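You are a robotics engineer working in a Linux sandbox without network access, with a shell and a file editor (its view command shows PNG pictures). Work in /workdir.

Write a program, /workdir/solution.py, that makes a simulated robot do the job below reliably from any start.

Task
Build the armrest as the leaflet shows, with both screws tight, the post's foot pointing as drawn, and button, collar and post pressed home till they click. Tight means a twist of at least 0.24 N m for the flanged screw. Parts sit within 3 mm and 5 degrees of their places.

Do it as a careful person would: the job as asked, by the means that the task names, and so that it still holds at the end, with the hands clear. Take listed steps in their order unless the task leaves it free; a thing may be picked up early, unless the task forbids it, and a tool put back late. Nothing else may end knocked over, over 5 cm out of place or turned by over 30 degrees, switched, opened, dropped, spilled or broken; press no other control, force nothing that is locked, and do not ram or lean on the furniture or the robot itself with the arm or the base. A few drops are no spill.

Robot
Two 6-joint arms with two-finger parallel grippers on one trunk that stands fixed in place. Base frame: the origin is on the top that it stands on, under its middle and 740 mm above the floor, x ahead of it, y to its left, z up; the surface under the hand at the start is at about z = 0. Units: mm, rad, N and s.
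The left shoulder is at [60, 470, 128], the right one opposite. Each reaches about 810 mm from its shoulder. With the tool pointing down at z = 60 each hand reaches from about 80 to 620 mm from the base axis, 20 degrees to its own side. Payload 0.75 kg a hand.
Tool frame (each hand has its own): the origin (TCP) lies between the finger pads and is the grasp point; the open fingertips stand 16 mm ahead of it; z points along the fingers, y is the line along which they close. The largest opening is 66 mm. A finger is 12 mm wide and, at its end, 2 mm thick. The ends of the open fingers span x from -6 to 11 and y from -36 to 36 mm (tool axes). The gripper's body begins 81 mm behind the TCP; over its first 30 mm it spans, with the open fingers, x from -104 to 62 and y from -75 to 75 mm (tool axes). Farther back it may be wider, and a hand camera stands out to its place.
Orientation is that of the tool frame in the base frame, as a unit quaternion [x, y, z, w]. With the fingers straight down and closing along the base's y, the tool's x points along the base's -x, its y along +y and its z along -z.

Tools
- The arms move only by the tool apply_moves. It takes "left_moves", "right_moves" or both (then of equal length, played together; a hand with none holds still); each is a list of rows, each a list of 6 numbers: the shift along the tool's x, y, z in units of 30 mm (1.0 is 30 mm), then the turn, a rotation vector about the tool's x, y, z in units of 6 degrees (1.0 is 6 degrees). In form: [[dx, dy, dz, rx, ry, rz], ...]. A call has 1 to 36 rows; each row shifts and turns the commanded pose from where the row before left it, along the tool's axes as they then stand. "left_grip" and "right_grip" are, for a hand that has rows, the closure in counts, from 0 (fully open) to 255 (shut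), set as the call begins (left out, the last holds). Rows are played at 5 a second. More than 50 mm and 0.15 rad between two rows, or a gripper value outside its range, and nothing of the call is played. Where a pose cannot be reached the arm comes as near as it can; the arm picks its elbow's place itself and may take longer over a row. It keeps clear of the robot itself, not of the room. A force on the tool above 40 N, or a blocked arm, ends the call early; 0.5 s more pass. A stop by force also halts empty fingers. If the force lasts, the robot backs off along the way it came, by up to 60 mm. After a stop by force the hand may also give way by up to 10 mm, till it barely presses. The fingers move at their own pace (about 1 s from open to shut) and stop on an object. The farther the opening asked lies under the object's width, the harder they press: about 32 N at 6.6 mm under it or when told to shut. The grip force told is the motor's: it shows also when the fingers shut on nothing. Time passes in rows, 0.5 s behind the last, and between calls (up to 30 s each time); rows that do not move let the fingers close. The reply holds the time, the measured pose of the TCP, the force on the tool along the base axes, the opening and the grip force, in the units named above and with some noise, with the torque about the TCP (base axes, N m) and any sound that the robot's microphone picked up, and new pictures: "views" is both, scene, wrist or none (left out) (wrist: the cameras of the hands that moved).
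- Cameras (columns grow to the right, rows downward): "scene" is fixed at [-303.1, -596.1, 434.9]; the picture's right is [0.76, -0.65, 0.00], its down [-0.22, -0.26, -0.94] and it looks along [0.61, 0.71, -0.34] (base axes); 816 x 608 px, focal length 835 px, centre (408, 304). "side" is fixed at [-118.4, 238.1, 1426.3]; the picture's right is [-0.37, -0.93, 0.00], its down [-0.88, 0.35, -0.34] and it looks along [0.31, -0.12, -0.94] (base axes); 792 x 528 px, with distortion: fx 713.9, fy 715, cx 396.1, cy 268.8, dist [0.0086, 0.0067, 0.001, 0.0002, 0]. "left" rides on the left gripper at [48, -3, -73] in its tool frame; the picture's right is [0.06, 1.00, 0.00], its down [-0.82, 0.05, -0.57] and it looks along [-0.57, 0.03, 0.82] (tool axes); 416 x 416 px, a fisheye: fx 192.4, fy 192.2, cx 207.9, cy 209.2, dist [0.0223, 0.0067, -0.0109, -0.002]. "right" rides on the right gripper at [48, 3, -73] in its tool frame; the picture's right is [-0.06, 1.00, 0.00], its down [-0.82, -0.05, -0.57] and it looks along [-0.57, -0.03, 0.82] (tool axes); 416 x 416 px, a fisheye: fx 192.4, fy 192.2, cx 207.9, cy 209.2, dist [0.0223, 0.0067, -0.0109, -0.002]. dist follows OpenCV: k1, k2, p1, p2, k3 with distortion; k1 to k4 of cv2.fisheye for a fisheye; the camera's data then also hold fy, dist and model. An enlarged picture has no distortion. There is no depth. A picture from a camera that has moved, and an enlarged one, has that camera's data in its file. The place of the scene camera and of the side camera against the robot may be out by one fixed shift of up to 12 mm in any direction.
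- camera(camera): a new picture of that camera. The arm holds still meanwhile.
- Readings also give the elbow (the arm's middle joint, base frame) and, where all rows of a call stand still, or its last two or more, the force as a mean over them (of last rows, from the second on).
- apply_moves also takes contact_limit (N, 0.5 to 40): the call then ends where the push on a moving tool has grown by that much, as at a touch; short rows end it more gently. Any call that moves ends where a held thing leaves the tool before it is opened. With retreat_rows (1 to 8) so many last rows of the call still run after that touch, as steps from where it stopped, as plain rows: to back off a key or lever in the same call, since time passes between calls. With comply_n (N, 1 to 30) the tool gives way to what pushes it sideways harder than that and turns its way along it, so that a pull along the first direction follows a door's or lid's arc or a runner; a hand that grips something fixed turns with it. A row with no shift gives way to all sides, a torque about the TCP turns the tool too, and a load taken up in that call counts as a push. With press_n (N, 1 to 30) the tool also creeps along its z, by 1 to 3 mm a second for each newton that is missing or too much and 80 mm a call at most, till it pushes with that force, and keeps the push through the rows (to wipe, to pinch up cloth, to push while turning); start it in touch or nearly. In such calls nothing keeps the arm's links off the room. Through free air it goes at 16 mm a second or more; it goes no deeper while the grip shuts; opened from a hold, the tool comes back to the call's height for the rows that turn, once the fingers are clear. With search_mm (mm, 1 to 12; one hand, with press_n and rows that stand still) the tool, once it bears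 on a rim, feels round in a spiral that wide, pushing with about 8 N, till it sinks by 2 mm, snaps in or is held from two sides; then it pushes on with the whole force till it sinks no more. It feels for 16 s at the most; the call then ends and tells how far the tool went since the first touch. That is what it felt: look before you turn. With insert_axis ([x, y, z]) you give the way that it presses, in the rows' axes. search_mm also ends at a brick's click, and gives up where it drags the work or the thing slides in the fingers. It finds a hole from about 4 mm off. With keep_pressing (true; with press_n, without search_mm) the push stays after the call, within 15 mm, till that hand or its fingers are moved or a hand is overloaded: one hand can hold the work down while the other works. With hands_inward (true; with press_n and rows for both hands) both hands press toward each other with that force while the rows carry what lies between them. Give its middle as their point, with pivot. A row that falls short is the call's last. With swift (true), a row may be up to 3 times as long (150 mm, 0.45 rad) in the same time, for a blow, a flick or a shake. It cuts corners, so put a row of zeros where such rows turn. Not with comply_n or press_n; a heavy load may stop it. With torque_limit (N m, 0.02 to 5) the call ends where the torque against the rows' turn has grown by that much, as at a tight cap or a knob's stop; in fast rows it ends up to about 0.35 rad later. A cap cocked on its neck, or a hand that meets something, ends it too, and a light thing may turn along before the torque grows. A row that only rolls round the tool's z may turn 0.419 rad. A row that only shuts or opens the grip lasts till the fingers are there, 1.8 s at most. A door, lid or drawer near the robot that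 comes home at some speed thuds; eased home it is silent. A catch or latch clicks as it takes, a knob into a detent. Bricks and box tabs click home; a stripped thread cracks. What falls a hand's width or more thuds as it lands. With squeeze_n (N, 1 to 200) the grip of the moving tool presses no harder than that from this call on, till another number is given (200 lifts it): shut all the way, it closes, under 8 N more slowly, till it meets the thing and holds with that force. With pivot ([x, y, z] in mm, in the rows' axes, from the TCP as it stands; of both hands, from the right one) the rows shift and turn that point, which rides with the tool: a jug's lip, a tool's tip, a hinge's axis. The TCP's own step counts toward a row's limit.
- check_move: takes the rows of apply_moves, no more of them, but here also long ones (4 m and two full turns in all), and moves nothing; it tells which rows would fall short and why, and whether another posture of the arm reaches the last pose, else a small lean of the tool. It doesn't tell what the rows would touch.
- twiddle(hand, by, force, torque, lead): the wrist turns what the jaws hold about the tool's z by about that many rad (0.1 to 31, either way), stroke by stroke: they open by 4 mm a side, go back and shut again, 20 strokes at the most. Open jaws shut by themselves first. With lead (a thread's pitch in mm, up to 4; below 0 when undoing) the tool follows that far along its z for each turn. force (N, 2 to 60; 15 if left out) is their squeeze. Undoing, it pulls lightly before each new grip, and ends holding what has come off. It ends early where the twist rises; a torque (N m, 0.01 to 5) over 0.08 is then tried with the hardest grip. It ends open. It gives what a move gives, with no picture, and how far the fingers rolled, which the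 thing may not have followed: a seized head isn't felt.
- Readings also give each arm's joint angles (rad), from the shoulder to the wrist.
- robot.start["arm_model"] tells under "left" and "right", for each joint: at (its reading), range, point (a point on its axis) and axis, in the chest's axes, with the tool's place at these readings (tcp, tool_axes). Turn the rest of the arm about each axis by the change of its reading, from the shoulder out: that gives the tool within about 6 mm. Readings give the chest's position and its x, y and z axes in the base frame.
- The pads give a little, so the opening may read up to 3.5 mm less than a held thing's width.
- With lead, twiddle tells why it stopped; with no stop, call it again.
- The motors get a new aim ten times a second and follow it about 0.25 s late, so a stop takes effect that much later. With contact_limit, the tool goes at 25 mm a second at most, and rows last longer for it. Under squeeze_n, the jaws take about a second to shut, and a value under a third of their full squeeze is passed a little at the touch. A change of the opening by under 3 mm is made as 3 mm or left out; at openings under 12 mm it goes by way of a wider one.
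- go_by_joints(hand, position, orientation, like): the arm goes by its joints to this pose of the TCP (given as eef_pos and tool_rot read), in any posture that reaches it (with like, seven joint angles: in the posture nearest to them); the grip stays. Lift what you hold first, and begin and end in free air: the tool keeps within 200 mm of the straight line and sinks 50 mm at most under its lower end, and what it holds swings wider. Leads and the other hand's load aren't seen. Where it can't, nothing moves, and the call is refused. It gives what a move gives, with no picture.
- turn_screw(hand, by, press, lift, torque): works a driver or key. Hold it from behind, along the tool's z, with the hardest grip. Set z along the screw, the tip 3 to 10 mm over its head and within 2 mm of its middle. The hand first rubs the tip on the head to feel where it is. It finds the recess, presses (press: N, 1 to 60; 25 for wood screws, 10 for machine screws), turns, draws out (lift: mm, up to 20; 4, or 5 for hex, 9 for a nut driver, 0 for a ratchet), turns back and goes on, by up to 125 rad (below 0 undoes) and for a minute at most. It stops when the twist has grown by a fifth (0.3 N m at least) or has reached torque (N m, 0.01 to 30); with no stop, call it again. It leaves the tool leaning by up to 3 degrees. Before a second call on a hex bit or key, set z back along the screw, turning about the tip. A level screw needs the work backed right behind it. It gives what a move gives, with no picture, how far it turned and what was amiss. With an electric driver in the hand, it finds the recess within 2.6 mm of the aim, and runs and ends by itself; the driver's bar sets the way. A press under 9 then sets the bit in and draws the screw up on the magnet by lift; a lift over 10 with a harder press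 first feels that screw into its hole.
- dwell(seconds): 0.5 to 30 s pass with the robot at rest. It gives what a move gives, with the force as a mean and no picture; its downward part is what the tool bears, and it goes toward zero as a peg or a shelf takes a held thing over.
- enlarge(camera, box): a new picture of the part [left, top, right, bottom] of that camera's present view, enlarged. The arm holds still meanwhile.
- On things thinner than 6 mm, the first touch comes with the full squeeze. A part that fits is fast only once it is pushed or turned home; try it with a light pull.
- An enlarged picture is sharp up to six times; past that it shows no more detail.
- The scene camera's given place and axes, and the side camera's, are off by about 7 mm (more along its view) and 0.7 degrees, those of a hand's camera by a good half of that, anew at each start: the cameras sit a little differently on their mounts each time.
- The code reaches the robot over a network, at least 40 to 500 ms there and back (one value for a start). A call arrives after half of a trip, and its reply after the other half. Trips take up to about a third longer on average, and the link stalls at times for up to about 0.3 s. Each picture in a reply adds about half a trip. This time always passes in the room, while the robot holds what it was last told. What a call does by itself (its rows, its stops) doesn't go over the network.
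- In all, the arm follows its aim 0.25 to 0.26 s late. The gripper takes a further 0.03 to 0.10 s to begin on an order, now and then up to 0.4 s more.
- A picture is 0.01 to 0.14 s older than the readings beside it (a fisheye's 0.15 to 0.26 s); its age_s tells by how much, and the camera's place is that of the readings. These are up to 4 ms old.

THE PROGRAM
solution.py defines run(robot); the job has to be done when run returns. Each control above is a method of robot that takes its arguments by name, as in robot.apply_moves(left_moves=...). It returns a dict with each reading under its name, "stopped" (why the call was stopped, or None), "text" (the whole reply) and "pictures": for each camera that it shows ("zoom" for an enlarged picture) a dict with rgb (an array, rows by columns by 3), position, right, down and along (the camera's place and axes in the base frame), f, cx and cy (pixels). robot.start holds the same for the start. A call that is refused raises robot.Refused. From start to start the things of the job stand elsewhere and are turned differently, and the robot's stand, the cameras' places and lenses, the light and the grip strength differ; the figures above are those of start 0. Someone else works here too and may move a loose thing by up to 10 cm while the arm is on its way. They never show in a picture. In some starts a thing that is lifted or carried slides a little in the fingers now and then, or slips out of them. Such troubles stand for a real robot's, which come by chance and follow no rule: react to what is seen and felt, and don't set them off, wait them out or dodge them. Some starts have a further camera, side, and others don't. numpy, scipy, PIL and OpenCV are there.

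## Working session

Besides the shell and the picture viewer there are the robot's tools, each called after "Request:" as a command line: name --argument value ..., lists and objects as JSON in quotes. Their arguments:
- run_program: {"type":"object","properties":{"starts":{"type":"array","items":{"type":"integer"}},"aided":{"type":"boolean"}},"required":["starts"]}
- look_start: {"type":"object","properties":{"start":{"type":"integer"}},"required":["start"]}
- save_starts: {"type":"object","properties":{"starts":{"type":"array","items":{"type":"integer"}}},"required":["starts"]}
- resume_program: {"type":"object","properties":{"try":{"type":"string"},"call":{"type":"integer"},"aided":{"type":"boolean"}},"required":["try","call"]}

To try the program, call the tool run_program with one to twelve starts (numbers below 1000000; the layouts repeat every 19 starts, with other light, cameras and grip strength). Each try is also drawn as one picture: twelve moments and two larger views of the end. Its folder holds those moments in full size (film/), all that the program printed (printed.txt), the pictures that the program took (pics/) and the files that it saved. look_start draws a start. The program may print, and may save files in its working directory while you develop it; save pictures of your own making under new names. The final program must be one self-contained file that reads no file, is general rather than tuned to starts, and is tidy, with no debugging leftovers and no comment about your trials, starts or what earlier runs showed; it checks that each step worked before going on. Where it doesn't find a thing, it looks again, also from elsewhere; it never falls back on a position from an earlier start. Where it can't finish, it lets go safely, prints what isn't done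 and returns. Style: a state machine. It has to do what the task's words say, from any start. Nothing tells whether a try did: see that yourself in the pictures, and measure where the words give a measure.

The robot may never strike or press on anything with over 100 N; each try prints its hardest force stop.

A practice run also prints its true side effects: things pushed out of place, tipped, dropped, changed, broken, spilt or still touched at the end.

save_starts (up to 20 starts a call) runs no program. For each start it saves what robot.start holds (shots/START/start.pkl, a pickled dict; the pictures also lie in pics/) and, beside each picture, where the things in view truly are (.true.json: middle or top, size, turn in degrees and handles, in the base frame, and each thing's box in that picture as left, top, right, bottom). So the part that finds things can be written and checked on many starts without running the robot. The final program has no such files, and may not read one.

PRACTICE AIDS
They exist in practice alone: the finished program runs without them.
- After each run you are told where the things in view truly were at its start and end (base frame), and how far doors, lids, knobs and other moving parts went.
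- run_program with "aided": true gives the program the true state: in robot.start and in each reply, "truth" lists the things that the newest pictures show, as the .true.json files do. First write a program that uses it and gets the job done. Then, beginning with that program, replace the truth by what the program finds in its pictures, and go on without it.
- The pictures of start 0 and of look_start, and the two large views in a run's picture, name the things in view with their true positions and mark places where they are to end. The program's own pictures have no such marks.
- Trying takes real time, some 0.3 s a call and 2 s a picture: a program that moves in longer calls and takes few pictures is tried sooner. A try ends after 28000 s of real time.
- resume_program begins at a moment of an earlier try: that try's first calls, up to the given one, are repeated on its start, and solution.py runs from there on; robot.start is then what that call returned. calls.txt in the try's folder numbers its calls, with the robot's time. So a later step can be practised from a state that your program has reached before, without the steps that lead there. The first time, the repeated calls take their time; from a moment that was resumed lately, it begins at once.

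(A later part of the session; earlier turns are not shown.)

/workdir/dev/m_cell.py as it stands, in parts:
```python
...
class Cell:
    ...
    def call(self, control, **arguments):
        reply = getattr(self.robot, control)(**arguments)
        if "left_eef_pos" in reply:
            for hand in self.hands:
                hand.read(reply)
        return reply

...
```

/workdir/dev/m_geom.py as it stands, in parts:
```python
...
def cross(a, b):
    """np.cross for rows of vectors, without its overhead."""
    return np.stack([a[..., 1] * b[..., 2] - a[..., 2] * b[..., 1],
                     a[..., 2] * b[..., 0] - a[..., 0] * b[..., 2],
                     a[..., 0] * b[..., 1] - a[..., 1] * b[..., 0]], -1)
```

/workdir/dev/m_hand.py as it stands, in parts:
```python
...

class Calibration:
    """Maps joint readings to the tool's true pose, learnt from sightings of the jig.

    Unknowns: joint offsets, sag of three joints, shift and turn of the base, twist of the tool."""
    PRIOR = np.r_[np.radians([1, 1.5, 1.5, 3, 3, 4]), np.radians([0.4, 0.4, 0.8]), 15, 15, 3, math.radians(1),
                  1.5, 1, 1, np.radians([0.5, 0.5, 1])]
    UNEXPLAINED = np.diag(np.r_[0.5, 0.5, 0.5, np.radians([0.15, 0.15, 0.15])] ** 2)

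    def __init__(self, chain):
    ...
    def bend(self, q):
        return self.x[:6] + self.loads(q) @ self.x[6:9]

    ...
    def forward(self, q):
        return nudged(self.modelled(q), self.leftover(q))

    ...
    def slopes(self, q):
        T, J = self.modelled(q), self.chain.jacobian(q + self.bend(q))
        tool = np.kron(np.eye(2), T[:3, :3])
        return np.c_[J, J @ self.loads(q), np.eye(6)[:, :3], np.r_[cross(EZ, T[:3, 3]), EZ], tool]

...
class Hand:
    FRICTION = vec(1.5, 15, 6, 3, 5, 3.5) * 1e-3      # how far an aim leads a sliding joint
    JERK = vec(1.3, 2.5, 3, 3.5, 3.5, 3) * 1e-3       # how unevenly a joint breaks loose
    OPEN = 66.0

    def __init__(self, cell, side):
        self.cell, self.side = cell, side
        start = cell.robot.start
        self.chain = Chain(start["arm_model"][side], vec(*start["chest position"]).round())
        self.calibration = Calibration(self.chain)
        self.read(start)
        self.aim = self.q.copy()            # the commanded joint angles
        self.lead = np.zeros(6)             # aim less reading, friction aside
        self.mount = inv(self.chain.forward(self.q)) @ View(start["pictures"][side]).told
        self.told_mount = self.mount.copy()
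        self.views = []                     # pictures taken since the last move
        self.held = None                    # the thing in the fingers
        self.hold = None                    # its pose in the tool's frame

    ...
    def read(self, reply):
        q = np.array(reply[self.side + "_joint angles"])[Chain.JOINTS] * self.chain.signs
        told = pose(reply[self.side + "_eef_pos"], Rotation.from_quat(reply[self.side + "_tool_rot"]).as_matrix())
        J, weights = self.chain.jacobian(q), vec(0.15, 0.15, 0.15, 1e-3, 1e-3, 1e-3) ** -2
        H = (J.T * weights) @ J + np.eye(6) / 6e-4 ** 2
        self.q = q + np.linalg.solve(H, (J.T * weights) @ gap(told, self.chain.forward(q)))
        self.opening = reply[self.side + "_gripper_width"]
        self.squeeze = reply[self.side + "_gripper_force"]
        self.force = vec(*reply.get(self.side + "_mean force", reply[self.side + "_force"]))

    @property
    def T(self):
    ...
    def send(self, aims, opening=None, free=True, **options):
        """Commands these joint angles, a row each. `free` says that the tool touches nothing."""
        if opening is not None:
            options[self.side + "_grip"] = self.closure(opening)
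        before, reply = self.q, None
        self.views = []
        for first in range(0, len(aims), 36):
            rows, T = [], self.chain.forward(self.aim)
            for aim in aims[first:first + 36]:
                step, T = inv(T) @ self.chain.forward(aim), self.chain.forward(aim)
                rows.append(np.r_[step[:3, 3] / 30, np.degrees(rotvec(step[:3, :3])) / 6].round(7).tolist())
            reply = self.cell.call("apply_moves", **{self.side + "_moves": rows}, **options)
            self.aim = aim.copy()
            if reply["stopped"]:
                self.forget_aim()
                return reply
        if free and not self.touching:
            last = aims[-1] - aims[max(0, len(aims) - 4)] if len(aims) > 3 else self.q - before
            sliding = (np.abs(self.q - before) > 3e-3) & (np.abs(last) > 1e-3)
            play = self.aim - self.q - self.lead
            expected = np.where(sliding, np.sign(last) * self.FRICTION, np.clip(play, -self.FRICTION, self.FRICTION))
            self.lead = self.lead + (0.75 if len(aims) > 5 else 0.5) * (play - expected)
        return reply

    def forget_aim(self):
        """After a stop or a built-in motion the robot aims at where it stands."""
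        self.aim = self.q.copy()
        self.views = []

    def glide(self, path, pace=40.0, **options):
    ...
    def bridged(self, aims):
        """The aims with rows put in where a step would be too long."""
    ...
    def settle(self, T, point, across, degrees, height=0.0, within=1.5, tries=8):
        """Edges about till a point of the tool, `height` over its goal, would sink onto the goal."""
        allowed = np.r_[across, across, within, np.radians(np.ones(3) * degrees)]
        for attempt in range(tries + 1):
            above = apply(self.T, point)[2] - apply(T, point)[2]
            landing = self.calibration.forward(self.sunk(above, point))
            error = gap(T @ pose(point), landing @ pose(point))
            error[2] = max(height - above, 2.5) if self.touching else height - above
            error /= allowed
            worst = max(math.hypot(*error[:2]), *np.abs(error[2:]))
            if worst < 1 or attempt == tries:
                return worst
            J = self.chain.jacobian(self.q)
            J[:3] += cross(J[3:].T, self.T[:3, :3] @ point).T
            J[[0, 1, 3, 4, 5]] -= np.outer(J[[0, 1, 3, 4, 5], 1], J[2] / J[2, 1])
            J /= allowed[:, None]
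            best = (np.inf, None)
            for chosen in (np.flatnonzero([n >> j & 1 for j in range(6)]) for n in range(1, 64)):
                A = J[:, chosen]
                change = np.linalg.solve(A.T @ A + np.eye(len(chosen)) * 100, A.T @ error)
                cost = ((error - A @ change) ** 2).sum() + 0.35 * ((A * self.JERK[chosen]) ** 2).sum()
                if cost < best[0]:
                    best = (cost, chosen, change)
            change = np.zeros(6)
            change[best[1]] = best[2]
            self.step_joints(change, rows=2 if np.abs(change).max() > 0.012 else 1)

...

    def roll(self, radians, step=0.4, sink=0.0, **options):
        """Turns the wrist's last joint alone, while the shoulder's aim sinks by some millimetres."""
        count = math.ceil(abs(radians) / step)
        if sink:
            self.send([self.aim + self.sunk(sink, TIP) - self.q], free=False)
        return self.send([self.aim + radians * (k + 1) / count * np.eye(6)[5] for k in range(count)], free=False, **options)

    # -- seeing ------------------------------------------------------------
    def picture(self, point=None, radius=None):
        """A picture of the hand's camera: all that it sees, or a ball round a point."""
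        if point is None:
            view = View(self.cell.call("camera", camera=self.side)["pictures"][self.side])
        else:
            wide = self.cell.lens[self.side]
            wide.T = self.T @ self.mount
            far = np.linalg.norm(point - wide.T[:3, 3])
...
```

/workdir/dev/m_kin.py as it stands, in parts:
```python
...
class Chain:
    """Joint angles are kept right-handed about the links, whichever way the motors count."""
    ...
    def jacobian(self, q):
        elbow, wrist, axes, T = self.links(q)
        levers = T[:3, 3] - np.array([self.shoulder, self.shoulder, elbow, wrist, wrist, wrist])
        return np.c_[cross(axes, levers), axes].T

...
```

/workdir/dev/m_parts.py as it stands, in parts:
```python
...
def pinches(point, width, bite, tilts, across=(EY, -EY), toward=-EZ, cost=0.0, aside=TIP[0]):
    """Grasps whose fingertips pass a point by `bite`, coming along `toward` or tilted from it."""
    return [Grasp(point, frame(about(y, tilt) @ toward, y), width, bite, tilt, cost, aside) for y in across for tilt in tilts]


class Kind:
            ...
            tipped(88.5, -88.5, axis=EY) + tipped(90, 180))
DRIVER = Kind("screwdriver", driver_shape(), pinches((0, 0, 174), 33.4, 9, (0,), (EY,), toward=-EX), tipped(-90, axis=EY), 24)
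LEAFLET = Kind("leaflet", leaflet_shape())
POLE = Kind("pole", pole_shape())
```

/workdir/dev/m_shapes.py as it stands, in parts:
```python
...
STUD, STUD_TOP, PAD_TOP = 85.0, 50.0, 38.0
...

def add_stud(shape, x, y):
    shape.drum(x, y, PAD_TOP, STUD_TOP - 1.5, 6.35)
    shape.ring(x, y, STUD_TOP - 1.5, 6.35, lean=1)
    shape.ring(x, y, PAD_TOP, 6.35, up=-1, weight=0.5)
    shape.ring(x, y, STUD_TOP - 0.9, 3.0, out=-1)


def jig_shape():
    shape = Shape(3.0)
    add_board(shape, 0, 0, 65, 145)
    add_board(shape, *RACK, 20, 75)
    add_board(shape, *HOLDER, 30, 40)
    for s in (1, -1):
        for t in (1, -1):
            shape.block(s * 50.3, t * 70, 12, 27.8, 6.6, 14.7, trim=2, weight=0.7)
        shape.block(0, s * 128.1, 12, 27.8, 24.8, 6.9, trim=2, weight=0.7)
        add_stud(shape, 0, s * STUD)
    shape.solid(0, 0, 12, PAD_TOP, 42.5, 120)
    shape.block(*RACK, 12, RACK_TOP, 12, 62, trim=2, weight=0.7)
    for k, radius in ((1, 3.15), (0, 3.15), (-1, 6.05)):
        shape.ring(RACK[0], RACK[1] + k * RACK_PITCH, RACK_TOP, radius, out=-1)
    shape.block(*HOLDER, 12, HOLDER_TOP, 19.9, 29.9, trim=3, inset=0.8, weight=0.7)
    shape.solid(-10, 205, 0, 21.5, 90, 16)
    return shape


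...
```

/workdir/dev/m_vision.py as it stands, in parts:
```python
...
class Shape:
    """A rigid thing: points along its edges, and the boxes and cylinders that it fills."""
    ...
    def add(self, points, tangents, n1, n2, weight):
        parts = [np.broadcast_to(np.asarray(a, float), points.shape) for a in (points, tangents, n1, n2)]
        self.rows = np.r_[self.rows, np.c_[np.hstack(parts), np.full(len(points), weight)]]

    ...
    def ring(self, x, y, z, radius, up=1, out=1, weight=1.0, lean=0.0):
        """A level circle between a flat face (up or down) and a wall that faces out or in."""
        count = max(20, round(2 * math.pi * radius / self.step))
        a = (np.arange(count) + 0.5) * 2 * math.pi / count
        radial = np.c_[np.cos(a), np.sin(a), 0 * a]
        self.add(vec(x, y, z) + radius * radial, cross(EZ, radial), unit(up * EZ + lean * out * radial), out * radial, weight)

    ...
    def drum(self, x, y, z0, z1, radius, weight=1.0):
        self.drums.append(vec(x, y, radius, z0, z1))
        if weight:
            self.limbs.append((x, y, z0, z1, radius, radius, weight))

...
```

```bash
cd /workdir
cat dev/fake.py; cat > tmp/t35.py <<'E'
import json,glob,numpy as np
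for n in range(19):
    T={}
    for f in glob.glob(f'/workdir/shots/{n}/pics/*.true.json'):
        for t in json.load(open(f))['things']: T[(t['name'],tuple(t['centre']))]=t
    pad=[t for t in T.values() if t['name']=='arm pad'][0]['centre']
    s=f'{n:2d} pad{int(pad[0])},{int(pad[1])} '
    for nm,ab in (('flanged screw','S'),('button spring','sp'),('height button','B'),('guide collar','C'),('arm post','P'),('cross screwdriver','D')):
        for t in T.values():
            if t['name']==nm:
                x,y,z=t['centre']; s+=f"{ab}({x:.0f},{y:.0f})L{np.hypot(x-60,y-470):.0f}R{np.hypot(x-60,y+470):.0f}"+(f"t{t['tilt']}" if t['tilt'] and ab!='P' else '')+' '
    print(s)
E
python tmp/t35.py
```

```text
"""dry run of planning only"""
from aid import *
class FakeRobot:
    Refused=Exception
    def __init__(s,n):
        import json,glob
        s.start=pickle.load(open(f'/workdir/shots/{n}/start.pkl','rb')); seen={}
        for f in glob.glob(f'/workdir/shots/{n}/pics/*.true.json'):
            for t in json.load(open(f))['things']: seen[(t['name'],tuple(t['centre']))]=t
        s.start['truth']=list(seen.values())
 0 pad345,35 S(470,62)L578R672 S(369,-191)L730R416 sp(269,114)L413R620 B(323,-183)L704R389 C(120,-142)L615R333 P(483,-111)L719R555 D(435,-284)L842R419 
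 1 pad395,35 S(234,2)L499R503t180 S(237,-148)L643R367 sp(245,-217)L711R313 B(298,108)L433R625 C(487,-4)L638R632t10 P(519,18)L644R670 D(447,-292)L855R426 
 2 pad395,-15 S(517,106)L584R735 S(246,-75)L576R437 sp(217,-179)L668R331 B(283,-167)L675R376 C(174,-11)L494R473 P(496,-161)L767R534 D(360,-314)L839R338 
 3 pad395,35 S(366,-143)L685R448 S(238,-49)L549R457 sp(283,-184)L691R363 B(161,-61)L541R421 C(618,-181)L857R628 P(235,43)L461R542 D(293,-279)L784R301 
 4 pad295,-15 S(186,-55)L540R434 S(182,285)L222R765 sp(378,61)L518R619 B(127,-68)L542R408 C(200,-210)L694R295 P(383,-106)L660R487 D(229,-346)L833R210 
 5 pad395,-15 S(179,-163)L644R329 S(274,-255)L756R303 sp(256,92)L426R595 B(286,44)L482R561 C(530,-139)L769R575 P(530,-230)L843R528 D(334,-333)L848R306 
 6 pad395,-15 S(260,-254)L751R294 S(308,-79)L602R463t57 sp(536,-183)L808R556 B(253,-135)L635R387 C(523,-29)L681R639 P(450,-253)L821R446 D(375,-325)L855R347t1 
 7 pad395,-15 S(430,-167)L737R478 S(294,109)L430R624 sp(265,-142)L645R387 B(228,-52)L548R450 C(328,-210)L731R373 P(503,-185)L791R527 D(379,-355)L885R339 
 8 pad395,-15 S(315,-45)L575R496 S(279,260)L303R762 sp(281,97)L434R609 B(316,4)L532R539 C(143,41)L437R518 P(270,-148)L653R384 D(379,-345)L875R343 
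 9 pad345,85 S(454,152)L506R736 S(192,-148)L632R348 sp(481,67)L583R682 B(466,1)L620R622 C(141,-27)L504R450 P(403,-144)L703R473 D(325,-226)L745R360 
10 pad395,-15 S(289,65)L465R582 S(296,-73)L592R462 sp(274,-137)L644R396t90 B(526,70)L614R713 C(510,-116)L739R573 P(198,-41)L529R451 D(443,-296)L856R421 
11 pad395,-15 S(269,108)L418R615 S(466,-77)L681R565 sp(239,-140)L636R375 B(377,-181)L724R429 C(194,-204)L687R298 P(573,-335)L955R530 D(416,-344)L888R378 
12 pad395,-15 S(286,275)L298R779 S(469,-17)L636R610 sp(475,32)L603R651t90 B(541,-282)L893R516 C(124,-84)L558R391 P(473,-205)L791R491 D(316,-358)L867R279 
13 pad395,-15 S(198,-82)L569R412 S(526,23)L646R678 sp(196,-232)L715R274 B(376,-209)L749R410 C(494,-100)L716R570 P(501,-211)L811R511 D(284,-300)L802R281 
14 pad345,35 S(453,-28)L634R591 S(482,-91)L702R567 sp(180,134)L357R616 B(144,20)L458R497 C(469,63)L577R672 P(345,-182)L712R405 D(430,-302)L856R406 
15 pad395,35 S(171,-90)L571R396 S(412,-201)L758R443 sp(316,97)L452R622t90 B(352,-135)L672R444 C(153,61)L419R539 P(185,-189)L671R308 D(379,-281)L816R371 
16 pad345,35 S(159,-22)L502R459 S(506,-44)L681R617 sp(277,-190)L695R354 B(498,-88)L709R581 C(443,-101)L688R532 P(433,23)L582R618 D(448,-235)L805R454 
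17 pad345,35 S(268,136)L393R641 S(152,136)L346R613 sp(226,-84)L578R420 B(513,-217)L823R519 C(153,-214)L690R272 P(480,-63)L679R585 D(456,-301)L867R431 
18 pad395,-15 S(316,-246)L760R340 S(484,107)L558R716 sp(426,-206)L769R451 B(248,-135)L634R384 C(121,-143)L616R333 P(510,-82)L712R594 D(445,-321)L880R413 
```

```bash
cd /workdir; cat runs/012_start0/solution.py; echo ------; cat runs/020_start0/solution.py; echo -----; cat runs/021_start0/solution.py; tail -12 runs/021_start0/printed.txt | cut -c1-200; echo ----; cat tmp/sol_008.py
```

```text
import sys; sys.path.insert(0,'/workdir/dev')
from aid import *
def run(robot):
    c=restore(robot,'/workdir/runs/008_start0/ck_97.pkl'); b=c.robot; h=c.hands[1]
    def rel(tag):
        P=inv(c.jig)@h.T@h.hold; print(tag,b.n,'t',b.time,'tip',P[:3,3],'axis',P[:3,2],'F',h.force,'w',h.opening,b.last['right_wrist_torque'],'roll %.2f'%h.q[5])
    def see():
        h.views=[]; c.look(h,(apply(c.jig,(0,-85,56)),26)); c.measure_hold(h); rel('seen')
    try:
        th=sorted([t for t in c.things if t.kind.name=='screw'],key=lambda t:t.T[1,3])[0]; th.kind=SCREW
        target=c.jig@pose((0,-84.5,50))
        take,leave=c.direct_plan(th,[target@t for t in SCREW.twins],30,SCREW_UPRIGHT)
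        pl=Planner(c,h,th); opts=[s for s in (pl.stance(SCREW_UPRIGHT[0],shifted(target,-6*EZ)@t,plays=(4,)) for t in SCREW.twins) if s]
        print('rolls',sorted(round(s.q[5],2) for s in opts))
        leave=min((s for s in opts if s.q[5]>-1.6),key=lambda s:s.q[5])
        c.pick(th,take); h.pause(); h.picture(); h.picture(apply(h.T@h.hold,th.kind.middle),22); c.measure_hold(h); print('hold',h.hold[:3,3],h.hold[:3,2])
        leave.place=shifted(leave.place,6*EZ)
        c.hover(leave,9,[(apply(c.jig,(0,-40,45)),110),(apply(c.jig,(0,-85,58)),26)]); rel('hover')
        T=c.tool_for(h,target); point=h.hold[:3,3].copy()
        e=h.settle(T,point,0.7,2,height=5,within=2); rel('settled %.1f'%e)
        left=h.lower(44,point); rel('lowered'); see()
        c.checkpoint('lowered')
        for k in range(3):
            h.roll(1.0,0.25); rel('rolled')
        see(); c.checkpoint('rolled')
    finally: b.save()
------
import sys; sys.path.insert(0,'/workdir/dev')
from aid import *
def run(robot):
    c=restore(robot,'/workdir/runs/018_start0/ck_246.pkl'); b=c.robot; h=c.hands[1]
    try:
        h.pause(opening=18); h.move(shifted(h.T,7*EZ),4)
        for r,o in((0.93,18),(-0.64,18),(-1.5,18),(-2.2,18),(-2.2,50),(-2.9,18)):
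            h.roll(r-h.aim[5],opening=o); h.pause()
            print(apply(inv(c.jig)@h.T,TIP),h.q,h.force)
            rep=c.call('enlarge',camera='scene',box=[420,170,660,410])
            v=View(rep['pictures']['zoom']); pickle.dump((rep['pictures']['zoom'],h.T,h.opening,c.jig),open(f'z{b.n}.pkl','wb'))
    finally: b.save()
-----
import sys; sys.path.insert(0,'/workdir/dev')
from aid import *
def run(robot):
    c=restore(robot,'/workdir/runs/018_start0/ck_246.pkl'); b=c.robot; h=c.hands[1]
    def rel(tag):
        P=inv(c.jig)@h.T; print(tag,b.n,'tips',apply(P,(0,0,16)),'F',h.force,'w',h.opening,b.last['right_wrist_torque'],'roll %.2f lag %.3f'%(h.q[5],h.aim[5]-h.q[5]),'sh %.0f'%(1e3*(h.aim-h.q-h.lead)[1]))
    def see():
        h.picture(apply(c.jig,(0,-85,56)),26)
        t=[(t['centre'],t['yaw'],t['foot_top_z']) for t in b.log[-1][2].get('truth',[]) if t['name']=='flanged screw' and t['centre'][0]<400]
        print('   truth',t)
    E=np.eye(6)
    def back(lo,depth=12,opening=18):
        up=h.aim.copy(); up[1]=h.sunk(-2.5,TIP)[1]+h.lead[1]-h.FRICTION[1]
        down=h.aim.copy(); down[1]=h.sunk(depth,TIP)[1]+h.lead[1]+h.FRICTION[1]; down[5]=lo
        n=math.ceil(abs(up[5]-lo)/0.41)
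        h.send([h.aim,up]+[up+E[5]*(lo-up[5])*(k+1)/n for k in range(n)]+[down,down],opening=opening,free=False)
    try:
        for k in range(8):
            back(-1.45,12); rel('back'); h.pause(opening=0)
            tight=False
            for j in range(2):
                h.roll(0.8); rel('step'); tight|=b.last['right_wrist_torque'][2]>0.16
            see()
            if tight: break
        c.checkpoint('snug')
        back(-1.0,12); rel('back'); h.pause(opening=0); rel('closed')
        for k in range(10):
            h.roll(0.02 if k<6 else 0.15); rel('step')
        see()
        back(-1.0,14,27); rel('back'); h.pause(opening=0); rel('closed')
        for k in range(10):
            h.roll(0.02 if k<6 else 0.1); rel('step')
        see()
    finally: b.save()
closed 301 tips [  0.48 -82.62  50.78] F [-2.5  -3.08  9.97] w 18.5 [0.04, -0.15, -0.01] roll -1.03 lag 0.030 sh 43
step 302 tips [  0.4  -82.59  50.91] F [-2.4 -3.2 10.4] w 18.5 [0.01, -0.13, 0.05] roll -1.01 lag 0.034 sh 43
step 303 tips [  0.37 -82.58  50.88] F [-3.2 -3.3  8.6] w 18.5 [0.02, -0.17, -0.04] roll -1.00 lag 0.037 sh 43
step 304 tips [  0.35 -82.47  50.91] F [-3.7 -3.7 10.1] w 18.2 [0.07, -0.15, 0.01] roll -0.97 lag 0.034 sh 43
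step 305 tips [  0.16 -82.34  50.85] F [-3.3 -2.6  9.5] w 18.2 [0.0, -0.15, 0.01] roll -0.96 lag 0.038 sh 43
step 306 tips [  0.42 -82.23  50.92] F [-3.5 -4.   8.9] w 18.0 [-0.01, -0.1, 0.02] roll -0.94 lag 0.041 sh 42
step 307 tips [  0.4  -82.09  50.79] F [-1.8 -3.1 10.4] w 18.5 [-0.05, -0.11, -0.04] roll -0.92 lag 0.036 sh 42
step 308 tips [  0.57 -81.9   50.75] F [-5.8 -6.4  8.7] w 18.5 [0.18, -0.27, 0.06] roll -0.82 lag 0.040 sh 41
step 309 tips [  0.78 -81.97  50.78] F [-2.4 -3.3  8.6] w 18.0 [0.12, -0.18, 0.02] roll -0.72 lag 0.044 sh 41
step 310 tips [  1.01 -82.03  50.82] F [-2.7 -4.3 10. ] w 18.0 [0.17, -0.19, -0.01] roll -0.62 lag 0.041 sh 41
step 311 tips [  1.2  -81.94  50.87] F [-2.4 -2.1 10.1] w 18.0 [0.12, -0.1, 0.02] roll -0.52 lag 0.041 sh 40
   truth [([346.0, -49.0, 47.0], -177.0, [38.0, 55.0])]
----
import sys; sys.path.insert(0,'/workdir/dev')
from aid import *
def put(c,thing,target,lift,entry,release,spots,grasps=None):
    plan=c.direct_plan(thing,[shifted(target,release*EZ)@t for t in thing.kind.twins],lift,grasps)
    take,leave=plan; h=take.hand
    print('plan',h.side,'tilt',take.grasp.tilt,take.cost,leave.cost,take.opening)
    c.pick(thing,take)
    h.pause(); h.picture(); h.picture(apply(h.T@h.hold,thing.kind.middle),thing.kind.radius+10); c.measure_hold(h)
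    c.hover(leave,entry+6-release,spots)
    T=c.tool_for(h,shifted(target,(entry+2)*EZ)); h.move(T,4)
    point=apply(h.hold,(0,0,0))
    e=h.settle(T,point,(0.6,0.6,2,0.8,0.8,0.4)); c.note('settled',h,e,gap(h.T@h.hold,T@h.hold)*DEG)
    return h,leave
def run(robot):
    b=Rec(robot); c=DevHandler(b); t0=time.time()
    try:
        p=tr(robot,'arm pad')[0]['centre']; c.jig=pose((p[0],p[1],0))
        c.things=things_from_truth(robot.start['truth'],(304,-88.5) if p[1]==35 else (278,-88.5))
        get=lambda k:[t for t in c.things if t.kind is k]
        warm_up(c); c.checkpoint('warm')
        for kind,z,entry in((PLATE,38,12),(SLEEVE,42,8)):
            th=get(kind)[0]; target=c.jig@pose((0,0,z),about(EZ,-90))
            h,leave=put(c,th,target,30,entry,3 if kind is PLATE else 0,[(apply(c.jig,(0,0,45)),125)])
            T=c.tool_for(h,shifted(target,(2 if kind is PLATE else -1)*EZ)); h.move(T,3,free=False); h.pause()
            c.note('down',h,gap(h.T@h.hold,T@h.hold)*DEG,h.force)
            c.release(h,leave.opening); th.T=target; c.inspect(h,th); th.T=target
            c.checkpoint(kind.name)
        screws=sorted(get(SCREW),key=lambda t:t.T[1,3])
        th=screws[0]; target=c.jig@pose((0,-85,50))
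        h,leave=put(c,th,target,30,0,0,[(apply(c.jig,(0,-40,45)),110),(apply(c.jig,(0,-85,58)),26)],SCREW.grasps[:1])
        c.checkpoint('screw over')
        T=c.tool_for(h,shifted(target,-3*EZ)); h.move(T,2,free=False); h.pause()
        c.note('down',h,gap(h.T@h.hold,T@h.hold)*DEG,h.force)
        c.look(h,(apply(c.jig,(0,-85,58)),26)); c.measure_hold(h); print(apply(inv(c.jig)@h.T@h.hold,(0,0,0)))
        c.checkpoint('screw down')
        r=c.call('twiddle',hand=h.side,by=6,lead=1.0); print(r['text']); h.views=[]
        c.look(h,(apply(c.jig,(0,-85,58)),26)); c.measure_hold(h); print(apply(inv(c.jig)@h.T@h.hold,(0,0,0)))
    finally:
        print('real',time.time()-t0); b.save()
```

```bash
cd /workdir; grep -v closed runs/021_start0/printed.txt | head -34 | cut -c1-150; cat runs/018_start0/solution.py | tail -22; grep -v "^ *\[" runs/018_start0/printed.txt | head -24 | cut -c1-150
```

```text
back 247 tips [  0.66 -84.21  52.29] F [-2.  -1.8  5.2] w 18.0 [-0.09, 0.1, 0.0] roll -1.48 lag 0.034 sh 36
step 249 tips [  0.62 -84.15  52.16] F [-6.4 -9.1  6.5] w 9.8 [0.07, -0.07, 0.08] roll -0.69 lag 0.045 sh 34
step 250 tips [  0.44 -83.86  52.08] F [-2.4 -3.2  7.2] w 9.5 [-0.18, 0.11, 0.09] roll 0.11 lag 0.044 sh 34
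   truth [([346.0, -49.0, 47.0], -153.0, [38.0, 56.0])]
back 252 tips [  1.27 -84.06  51.9 ] F [-2.7 -4.5  6.1] w 18.5 [0.0, -0.02, -0.09] roll -1.48 lag 0.027 sh 37
step 254 tips [  0.99 -83.29  51.92] F [-3.3 -3.   6.1] w 9.8 [-0.09, -0.02, 0.13] roll -0.71 lag 0.059 sh 36
step 255 tips [  1.51 -83.16  52.03] F [-4.4 -7.   7.4] w 9.8 [0.07, -0.1, 0.11] roll 0.10 lag 0.052 sh 36
   truth [([346.0, -49.0, 47.0], -177.0, [38.0, 55.0])]
back 257 tips [  1.74 -84.36  51.84] F [-1.1 -2.4  8.8] w 17.8 [-0.08, 0.03, 0.02] roll -1.48 lag 0.027 sh 40
step 259 tips [  0.87 -82.51  51.92] F [0.4 0.3 9.5] w 9.8 [-0.11, 0.06, 0.11] roll -0.71 lag 0.057 sh 39
step 260 tips [  1.82 -82.82  51.87] F [ 0.6  0.2 10.3] w 9.8 [-0.05, 0.06, 0.14] roll 0.10 lag 0.052 sh 39
   truth [([346.0, -49.0, 47.0], -177.0, [38.0, 55.0])]
back 262 tips [  1.06 -83.49  51.88] F [-1.1 -0.7  9.1] w 17.5 [-0.12, 0.09, 0.04] roll -1.48 lag 0.030 sh 41
step 264 tips [  0.82 -81.79  51.96] F [-1.7 -3.1  7.3] w 9.8 [0.03, -0.07, 0.13] roll -0.70 lag 0.052 sh 38
step 265 tips [  2.   -82.56  52.02] F [-1.9 -3.6  9.5] w 9.8 [0.07, -0.13, 0.09] roll 0.10 lag 0.052 sh 38
   truth [([346.0, -49.0, 47.0], -177.0, [38.0, 55.0])]
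back 267 tips [  1.59 -83.77  51.96] F [-6.  -9.3  7.9] w 17.2 [0.17, -0.16, -0.04] roll -1.48 lag 0.030 sh 38
step 269 tips [  0.81 -81.54  51.89] F [-3.6 -5.3  6.3] w 9.8 [0.11, -0.11, 0.13] roll -0.70 lag 0.047 sh 38
step 270 tips [  1.96 -82.52  51.97] F [-0.5 -1.   9.5] w 9.8 [0.04, 0.0, 0.1] roll 0.10 lag 0.054 sh 38
   truth [([346.0, -49.0, 47.0], -177.0, [38.0, 55.0])]
back 272 tips [  1.38 -83.9   51.83] F [-4.3 -8.1 10.2] w 17.2 [0.06, -0.07, -0.05] roll -1.48 lag 0.028 sh 44
step 274 tips [  0.87 -81.76  51.97] F [-0.1  0.2  9.7] w 9.8 [-0.1, 0.07, 0.15] roll -0.70 lag 0.053 sh 40
step 275 tips [  1.52 -83.11  51.67] F [-3.1 -5.   8.7] w 9.8 [0.02, 0.02, 0.08] roll 0.10 lag 0.052 sh 40
   truth [([346.0, -49.0, 47.0], -177.0, [38.0, 55.0])]
back 277 tips [  1.11 -83.64  51.68] F [-3.6 -5.9  7.5] w 17.5 [-0.04, -0.03, -0.02] roll -1.48 lag 0.028 sh 41
step 279 tips [  0.77 -81.56  51.86] F [ 2.   1.9 11.3] w 9.8 [-0.11, 0.09, 0.16] roll -0.71 lag 0.057 sh 38
step 280 tips [  2.26 -82.39  51.98] F [-2.4 -3.   8.8] w 9.8 [0.14, -0.07, 0.08] roll 0.10 lag 0.051 sh 38
   truth [([346.0, -49.0, 47.0], -177.0, [38.0, 55.0])]
back 282 tips [  1.23 -83.71  51.86] F [-4.9 -7.8  8.1] w 17.2 [0.21, -0.15, -0.07] roll -1.48 lag 0.030 sh 42
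step 284 tips [  0.92 -81.98  51.97] F [ 0.1 -0.5  8.7] w 9.8 [-0.11, 0.11, 0.12] roll -0.70 lag 0.054 sh 40
step 285 tips [  1.69 -83.09  51.93] F [-2.2 -3.   8.5] w 9.8 [0.07, -0.07, 0.13] roll 0.09 lag 0.056 sh 40
   truth [([346.0, -49.0, 47.0], -177.0, [38.0, 55.0])]
checkpoint 286 snug
back 287 tips [  1.1  -84.03  52.  ] F [-5.  -6.3  8.4] w 17.5 [0.05, -0.12, -0.08] roll -1.02 lag 0.025 sh 43
        n=math.ceil(abs(up[5]-lo)/0.41)
        h.send([h.aim,up]+[up+E[5]*(lo-up[5])*(k+1)/n for k in range(n)]+[down,down],opening=18,free=False)
    def forth(hi,step=0.41,**o):
        n=math.ceil((hi-h.aim[5])/step)
        return h.send([h.aim]+[h.aim+E[5]*(hi-h.aim[5])*(k+1)/n for k in range(n)],opening=0,free=False,**o)
    try:
        h.pause(opening=0)
        for k in range(4):
            if k: back(-2.8,12); rel('back'); h.pause(opening=0); rel('closed')
            tight=False
            while h.aim[5]<1.2:
                h.roll(0.2 if h.aim[5]<-2.3 else 0.6,0.3); rel('step')
                if b.last['right_wrist_torque'][2]<-0.14 or b.last['right_wrist_torque'][2]>0.14: tight=True; break
            see()
            if tight: break
        c.checkpoint('snug')
        back(-1.0,10); rel('back'); h.pause(opening=0); rel('closed')
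        for k in range(12):
            h.roll(0.02 if k<8 else 0.15); rel('step')
            if k in(3,7): see()
        see()
    finally: b.save()
step 238 t 323.9 tips [ -0.52 -84.19  54.27] F [-0.8 -1.6  1.7] w 9.2 [-0.31, 0.13, 0.06] roll -2.47 lag 0.046 sh 14
step 239 t 324.8 tips [ -0.53 -83.91  54.33] F [-2.6 -1.1 -0.3] w 9.2 [-0.16, 0.08, 0.1] roll -2.27 lag 0.044 sh 14
step 240 t 325.9 tips [ -0.62 -83.13  54.34] F [-0.5 -0.2  2.2] w 9.0 [-0.16, 0.12, 0.03] roll -1.67 lag 0.049 sh 14
step 241 t 326.9 tips [ -0.05 -82.49  54.21] F [-5.1 -4.5 -2.9] w 9.0 [0.2, -0.15, 0.12] roll -1.08 lag 0.057 sh 14
step 242 t 328.0 tips [  0.94 -83.12  54.32] F [0.1 0.1 1.5] w 9.0 [-0.04, 0.09, 0.02] roll -0.47 lag 0.050 sh 13
step 243 t 329.1 tips [  1.15 -83.71  54.4 ] F [-1.9 -3.4 -1.2] w 9.2 [0.04, -0.02, 0.11] roll 0.12 lag 0.051 sh 14
step 244 t 330.2 tips [  1.13 -83.9   54.27] F [-5.3 -5.4 -4.1] w 9.2 [0.17, -0.13, 0.09] roll 0.72 lag 0.054 sh 12
step 245 t 331.2 tips [  1.91 -84.48  54.1 ] F [-0.4 -2.5  0.8] w 9.2 [0.07, -0.04, 0.17] roll 1.32 lag 0.052 sh 13
   truth [([345.0, -49.0, 47.0], -80.0, [39.0, 56.0])]
checkpoint 246 snug
back 247 t 334.4 tips [  0.91 -84.13  52.46] F [-3.3 -5.5  2.7] w 18.0 [0.05, -0.03, -0.04] roll -1.03 lag 0.031 sh 31
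closed 248 t 335.5 tips [  0.94 -84.01  52.48] F [-2.63 -3.56  4.36] w 9.5 [0.0, 0.05, 0.0] roll -1.03 lag 0.033 sh 31
step 249 t 336.3 tips [  1.05 -84.03  52.5 ] F [-2.9 -2.8  7.7] w 9.5 [-0.02, 0.02, 0.07] roll -1.02 lag 0.041 sh 31
step 250 t 337.2 tips [  1.07 -84.    52.52] F [-0.7 -3.1  7.8] w 9.5 [-0.1, 0.1, 0.05] roll -1.00 lag 0.038 sh 31
step 251 t 338.1 tips [  1.07 -84.07  52.48] F [-2.4 -1.7 10.4] w 9.5 [-0.11, 0.09, 0.07] roll -0.99 lag 0.046 sh 31
step 252 t 338.9 tips [  1.06 -84.02  52.5 ] F [-0.8 -1.7  9. ] w 9.5 [-0.14, 0.1, 0.07] roll -0.96 lag 0.043 sh 31
   truth [([346.0, -49.0, 47.0], -84.0, [39.0, 56.0])]
step 254 t 340.1 tips [  1.14 -84.01  52.44] F [-0.9 -1.9  9.6] w 9.5 [-0.15, 0.07, 0.05] roll -0.94 lag 0.042 sh 30
step 255 t 340.9 tips [  1.27 -83.9   52.39] F [-0.4 -1.9  8.1] w 9.5 [-0.16, 0.1, 0.04] roll -0.92 lag 0.042 sh 31
step 256 t 341.8 tips [  1.26 -83.85  52.41] F [-1.2 -1.8  9.3] w 9.5 [-0.14, 0.08, 0.04] roll -0.90 lag 0.042 sh 31
step 257 t 342.7 tips [  1.26 -83.91  52.38] F [-2.5 -2.6  7.4] w 9.5 [-0.08, -0.02, 0.04] roll -0.88 lag 0.041 sh 31
   truth [([346.0, -49.0, 47.0], -88.0, [39.0, 56.0])]
step 259 t 343.9 tips [  1.26 -83.87  52.39] F [-3.9 -6.5  4.6] w 9.5 [0.14, -0.02, 0.01] roll -0.74 lag 0.047 sh 31
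step 260 t 344.7 tips [  1.22 -83.98  52.47] F [-3.7 -5.7  5.3] w 9.5 [0.08, 0.02, 0.05] roll -0.58 lag 0.043 sh 31
```

```bash
cd /workdir; python - <<'E'
s=open('dev/m_hand.py').read()
s=s.replace('''    JERK = vec(1.3, 2.5, 3, 3.5, 3.5, 3) * 1e-3       # how unevenly a joint breaks loose
''','''    JERK = vec(1.3, 2.5, 3, 3.5, 3.5, 3) * 1e-3       # how unevenly a joint breaks loose
    STIFFNESS = vec(80, 430, 350, 56, 70, 15) * 1e3   # N mm per rad
''')
s=s.replace('''        self.lead = np.zeros(6)             # aim less reading, friction aside
''','''        self.adrift = True                  # whether the robot's own aim may differ from them
        self.lead = np.zeros(6)             # aim less reading, friction aside
''')
s=s.replace('''        q = np.array(reply[self.side + "_joint angles"])[Chain.JOINTS] * self.chain.signs
''','''        self.readings = list(reply[self.side + "_joint angles"])
        q = np.array(self.readings)[Chain.JOINTS] * self.chain.signs
''')
s=s.replace('''        self.force = vec(*reply.get(self.side + "_mean force", reply[self.side + "_force"]))
''','''        self.force = vec(*reply.get(self.side + "_mean force", reply[self.side + "_force"]))
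        self.torque = vec(*reply[self.side + "_wrist_torque"])
''')
s=s.replace('''            if reply["stopped"]:
                self.forget_aim()
                return reply
''','''            if reply["stopped"]:
                self.aim, self.adrift = self.q.copy(), True
                raise Stopped(f"the {self.side} hand was stopped: {reply['stopped']}")
''')
s=s.replace('''    def forget_aim(self):
        """After a stop or a built-in motion the robot aims at where it stands."""
        self.aim = self.q.copy()
        self.views = []
''','''    def take_aim(self):
        """Rows are relative, so after a stop the robot is told once where to stand."""
        if self.adrift:
            aim, T = self.q.copy(), self.chain.forward(self.q)
            self.cell.call("go_by_joints", hand=self.side, position=T[:3, 3].tolist(), like=self.readings,
                           orientation=Rotation.from_matrix(T[:3, :3]).as_quat().tolist())
            self.aim, self.adrift, self.views = aim, False, []
''')
s=s.replace('''class Calibration:''','''class Stopped(Trouble):
    """The robot ended a move early."""


class Calibration:''')
old=s[s.index("    def roll(self"):s.index("    # -- seeing")]
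new='''    def slopes(self, q, point):
        """The Jacobian of a point of the tool."""
        J = self.chain.jacobian(q + self.calibration.bend(q))
        J[:3] += cross(J[3:].T, self.calibration.forward(q)[:3, :3] @ point).T
        return J

    def bearing(self, q, point, force):
        """What to add to the aim for a point of the tool to push down with this force."""
        return -force * self.slopes(q, point)[2] / self.STIFFNESS + (0, self.FRICTION[1], 0, 0, 0, 0)

    def press(self, point, force, rows=2):
        """Pushes straight down from where the tool has got to."""
        goal = self.q + self.lead + self.bearing(self.q, point, force)
        return self.send(self.bridged(np.linspace(self.aim, goal, rows + 1)[1:]), free=False)

    def relax(self):
        self.send(self.bridged([self.q + self.lead]), free=False)

'''
s=s.replace(old,new)
s=s.replace('''            J = self.chain.jacobian(self.q)
            J[:3] += cross(J[3:].T, self.T[:3, :3] @ point).T
''','''            J = self.slopes(self.q, point)
''')
open('dev/m_hand.py','w').write(s)

s=open('dev/m_shapes.py').read()
old=s[s.index("def add_stud"):s.index("def jig_shape")]
new='''def stud_shape():
    """A threaded stud of the pad, with z = 0 at its top."""
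    shape = Shape(0.8)
    shape.drum(0, 0, PAD_TOP - STUD_TOP, -1.5, 6.35)
    shape.ring(0, 0, -1.5, 6.35, lean=1)
    shape.ring(0, 0, PAD_TOP - STUD_TOP, 6.35, up=-1, weight=0.5)
    shape.ring(0, 0, -0.9, 3.0, out=-1, weight=2)
    return shape


'''
s=s.replace(old,new).replace("        add_stud(shape, 0, s * STUD)\n","")
open('dev/m_shapes.py','w').write(s)
s=open('dev/m_parts.py').read()
s=s.replace("pinches((0, 0, 174), 33.4, 9, (0,), (EY,), toward=-EX)","pinches((0, 0, 170), 33.4, 9, (-17,), (EY,), toward=-EX)")
s=s.replace('''LEAFLET = Kind(''','''BUSH = Kind("stud", stud_shape(), turns=24)
LEAFLET = Kind(''')
open('dev/m_parts.py','w').write(s)
E
grep -rn "sound\|click" runs/*/printed.txt | head -5; python - <<'E'
import pickle,glob
ks=set()
for f in glob.glob('/workdir/runs/0[12]*/log.pkl'):
    for n,k,r in pickle.load(open(f,'rb')):
        for key in r:
            if key not in ks: ks.add(key); 
        if r.get('stopped'): print(f[-22:-8],n,r['stopped'][:150])
print(sorted(ks))
E
```

```text
uns/023_start0 apply_moves stopped in row 1 (right hand): the force on the tool passed its limit at 40 N (the readings are from after the stop); the commanded pose is now the me
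uns/023_start0 apply_moves stopped in row 1 (right hand): the held thing left the tool; the commanded pose is now the measured one
uns/023_start0 apply_moves stopped in row 1 (right hand): the held thing left the tool; the commanded pose is now the measured one
uns/023_start0 apply_moves stopped in row 1 (right hand): the held thing left the tool; the commanded pose is now the measured one
uns/017_start0 apply_moves stopped in row 4 (right hand): the torque grew by the amount asked; the commanded pose is now the measured one
uns/019_start0 apply_moves stopped in row 3 (right hand): the arm was blocked (hand on something outside); the commanded pose is now the measured one
uns/019_start0 apply_moves stopped in row 2 (right hand): the held thing left the tool; the commanded pose is now the measured one
uns/019_start0 apply_moves stopped in row 3 (right hand): the held thing left the tool; the commanded pose is now the measured one
uns/019_start0 apply_moves stopped in row 3 (right hand): the held thing left the tool; the commanded pose is now the measured one
uns/019_start0 apply_moves stopped in row 3 (right hand): the held thing left the tool; the commanded pose is now the measured one
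uns/016_start0 apply_moves stopped in row 4 (right hand): the torque grew by the amount asked; the commanded pose is now the measured one
uns/010_start0 twiddle the force on the tool changed by as much as was asked; the commanded pose is now the measured one
uns/022_start0 apply_moves stopped in row 6 (right hand): the torque grew by the amount asked; the commanded pose is now the measured one
uns/022_start0 apply_moves stopped in row 5 (right hand): the torque grew by the amount asked; the commanded pose is now the measured one
['0.50 times; it has an f, cx and cy of its own', '0.95 times; it has an f, cx and cy of its own', '1.04 times; it has an f, cx and cy of its own', '1.40 times; it has an f, cx and cy of its own', '1.54 times; it has an f, cx and cy of its own', '1.84 times; it has an f, cx and cy of its own', '1.90 times; it has an f, cx and cy of its own', '2.21 times; it has an f, cx and cy of its own', '2.53 times; it has an f, cx and cy of its own', '3.73 times; it has an f, cx and cy of its own', '3.79 times; it has an f, cx and cy of its own', '3.80 times; it has an f, cx and cy of its own', '3.92 times; it has an f, cx and cy of its own', '4.05 times; it has an f, cx and cy of its own', '4.06 times; it has an f, cx and cy of its own', '4.07 times; it has an f, cx and cy of its own', '4.08 times; it has an f, cx and cy of its own', '4.09 times; it has an f, cx and cy of its own', '4.10 times; it has an f, cx and cy of its own', '4.11 times; it has an f, cx and cy of its own', '4.12 times; it has an f, cx and cy of its own', '4.13 times; it has an f, cx and cy of its own', '4.14 times; it has an f, cx and cy of its own', '4.15 times; it has an f, cx and cy of its own', '4.16 times; it has an f, cx and cy of its own', '4.17 times; it has an f, cx and cy of its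 own', '4.18 times; it has an f, cx and cy of its own', '4.21 times; it has an f, cx and cy of its own', '4.23 times; it has an f, cx and cy of its own', '4.24 times; it has an f, cx and cy of its own', '4.25 times; it has an f, cx and cy of its own', '4.28 times; it has an f, cx and cy of its own', '4.29 times; it has an f, cx and cy of its own', '4.30 times; it has an f, cx and cy of its own', '4.32 times; it has an f, cx and cy of its own', '4.33 times; it has an f, cx and cy of its own', '4.36 times; it has an f, cx and cy of its own', '4.37 times; it has an f, cx and cy of its own', '4.38 times; it has an f, cx and cy of its own', '4.39 times; it has an f, cx and cy of its own', '4.40 times; it has an f, cx and cy of its own', '4.41 times; it has an f, cx and cy of its own', '4.42 times; it has an f, cx and cy of its own', '4.44 times; it has an f, cx and cy of its own', '4.46 times; it has an f, cx and cy of its own', '4.49 times; it has an f, cx and cy of its own', '4.50 times; it has an f, cx and cy of its own', '4.52 times; it has an f, cx and cy of its own', '4.54 times; it has an f, cx and cy of its own', '4.59 times; it has an f, cx and cy of its own', '4.60 times; it has an f, cx and cy of its own', '4.63 times; it has an f, cx and cy of its own', '4.72 times; it has an f, cx and cy of its own', '4.76 times; it has an f, cx and cy of its own', '4.80 times; it has an f, cx and cy of its own', '4.88 times; it has an f, cx and cy of its own', '4.91 times; it has an f, cx and cy of its own', '4.96 times; it has an f, cx and cy of its own', '5.16 times; it has an f, cx and cy of its own', '5.18 times; it has an f, cx and cy of its own', '5.37 times; it has an f, cx and cy of its own', 'arm_model', 'chest axes', 'chest position', 'fingers rolled', "left joints allow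 a turn about the tool's z of", 'left_eef_pos', 'left_elbow', 'left_force', 'left_gripper_force', 'left_gripper_width', 'left_joint angles', 'left_mean force', 'left_tool_rot', 'left_wrist_torque', 'pictures', "right joints allow a turn about the tool's z of", 'right_eef_pos', 'right_elbow', 'right_force', 'right_gripper_force', 'right_gripper_width', 'right_joint angles', 'right_mean force', 'right_tool_rot', 'right_wrist_torque', 'stopped', 'stopped in row 1 (right hand)', 'stopped in row 2 (right hand)', 'stopped in row 3 (right hand)', 'stopped in row 4 (right hand)', 'stopped in row 5 (right hand)', 'stopped in row 6 (right hand)', 'stops so far', 'strokes', 'taken', 'text', 'the right tool went since the first touch', 'time_s', 'truth']
```

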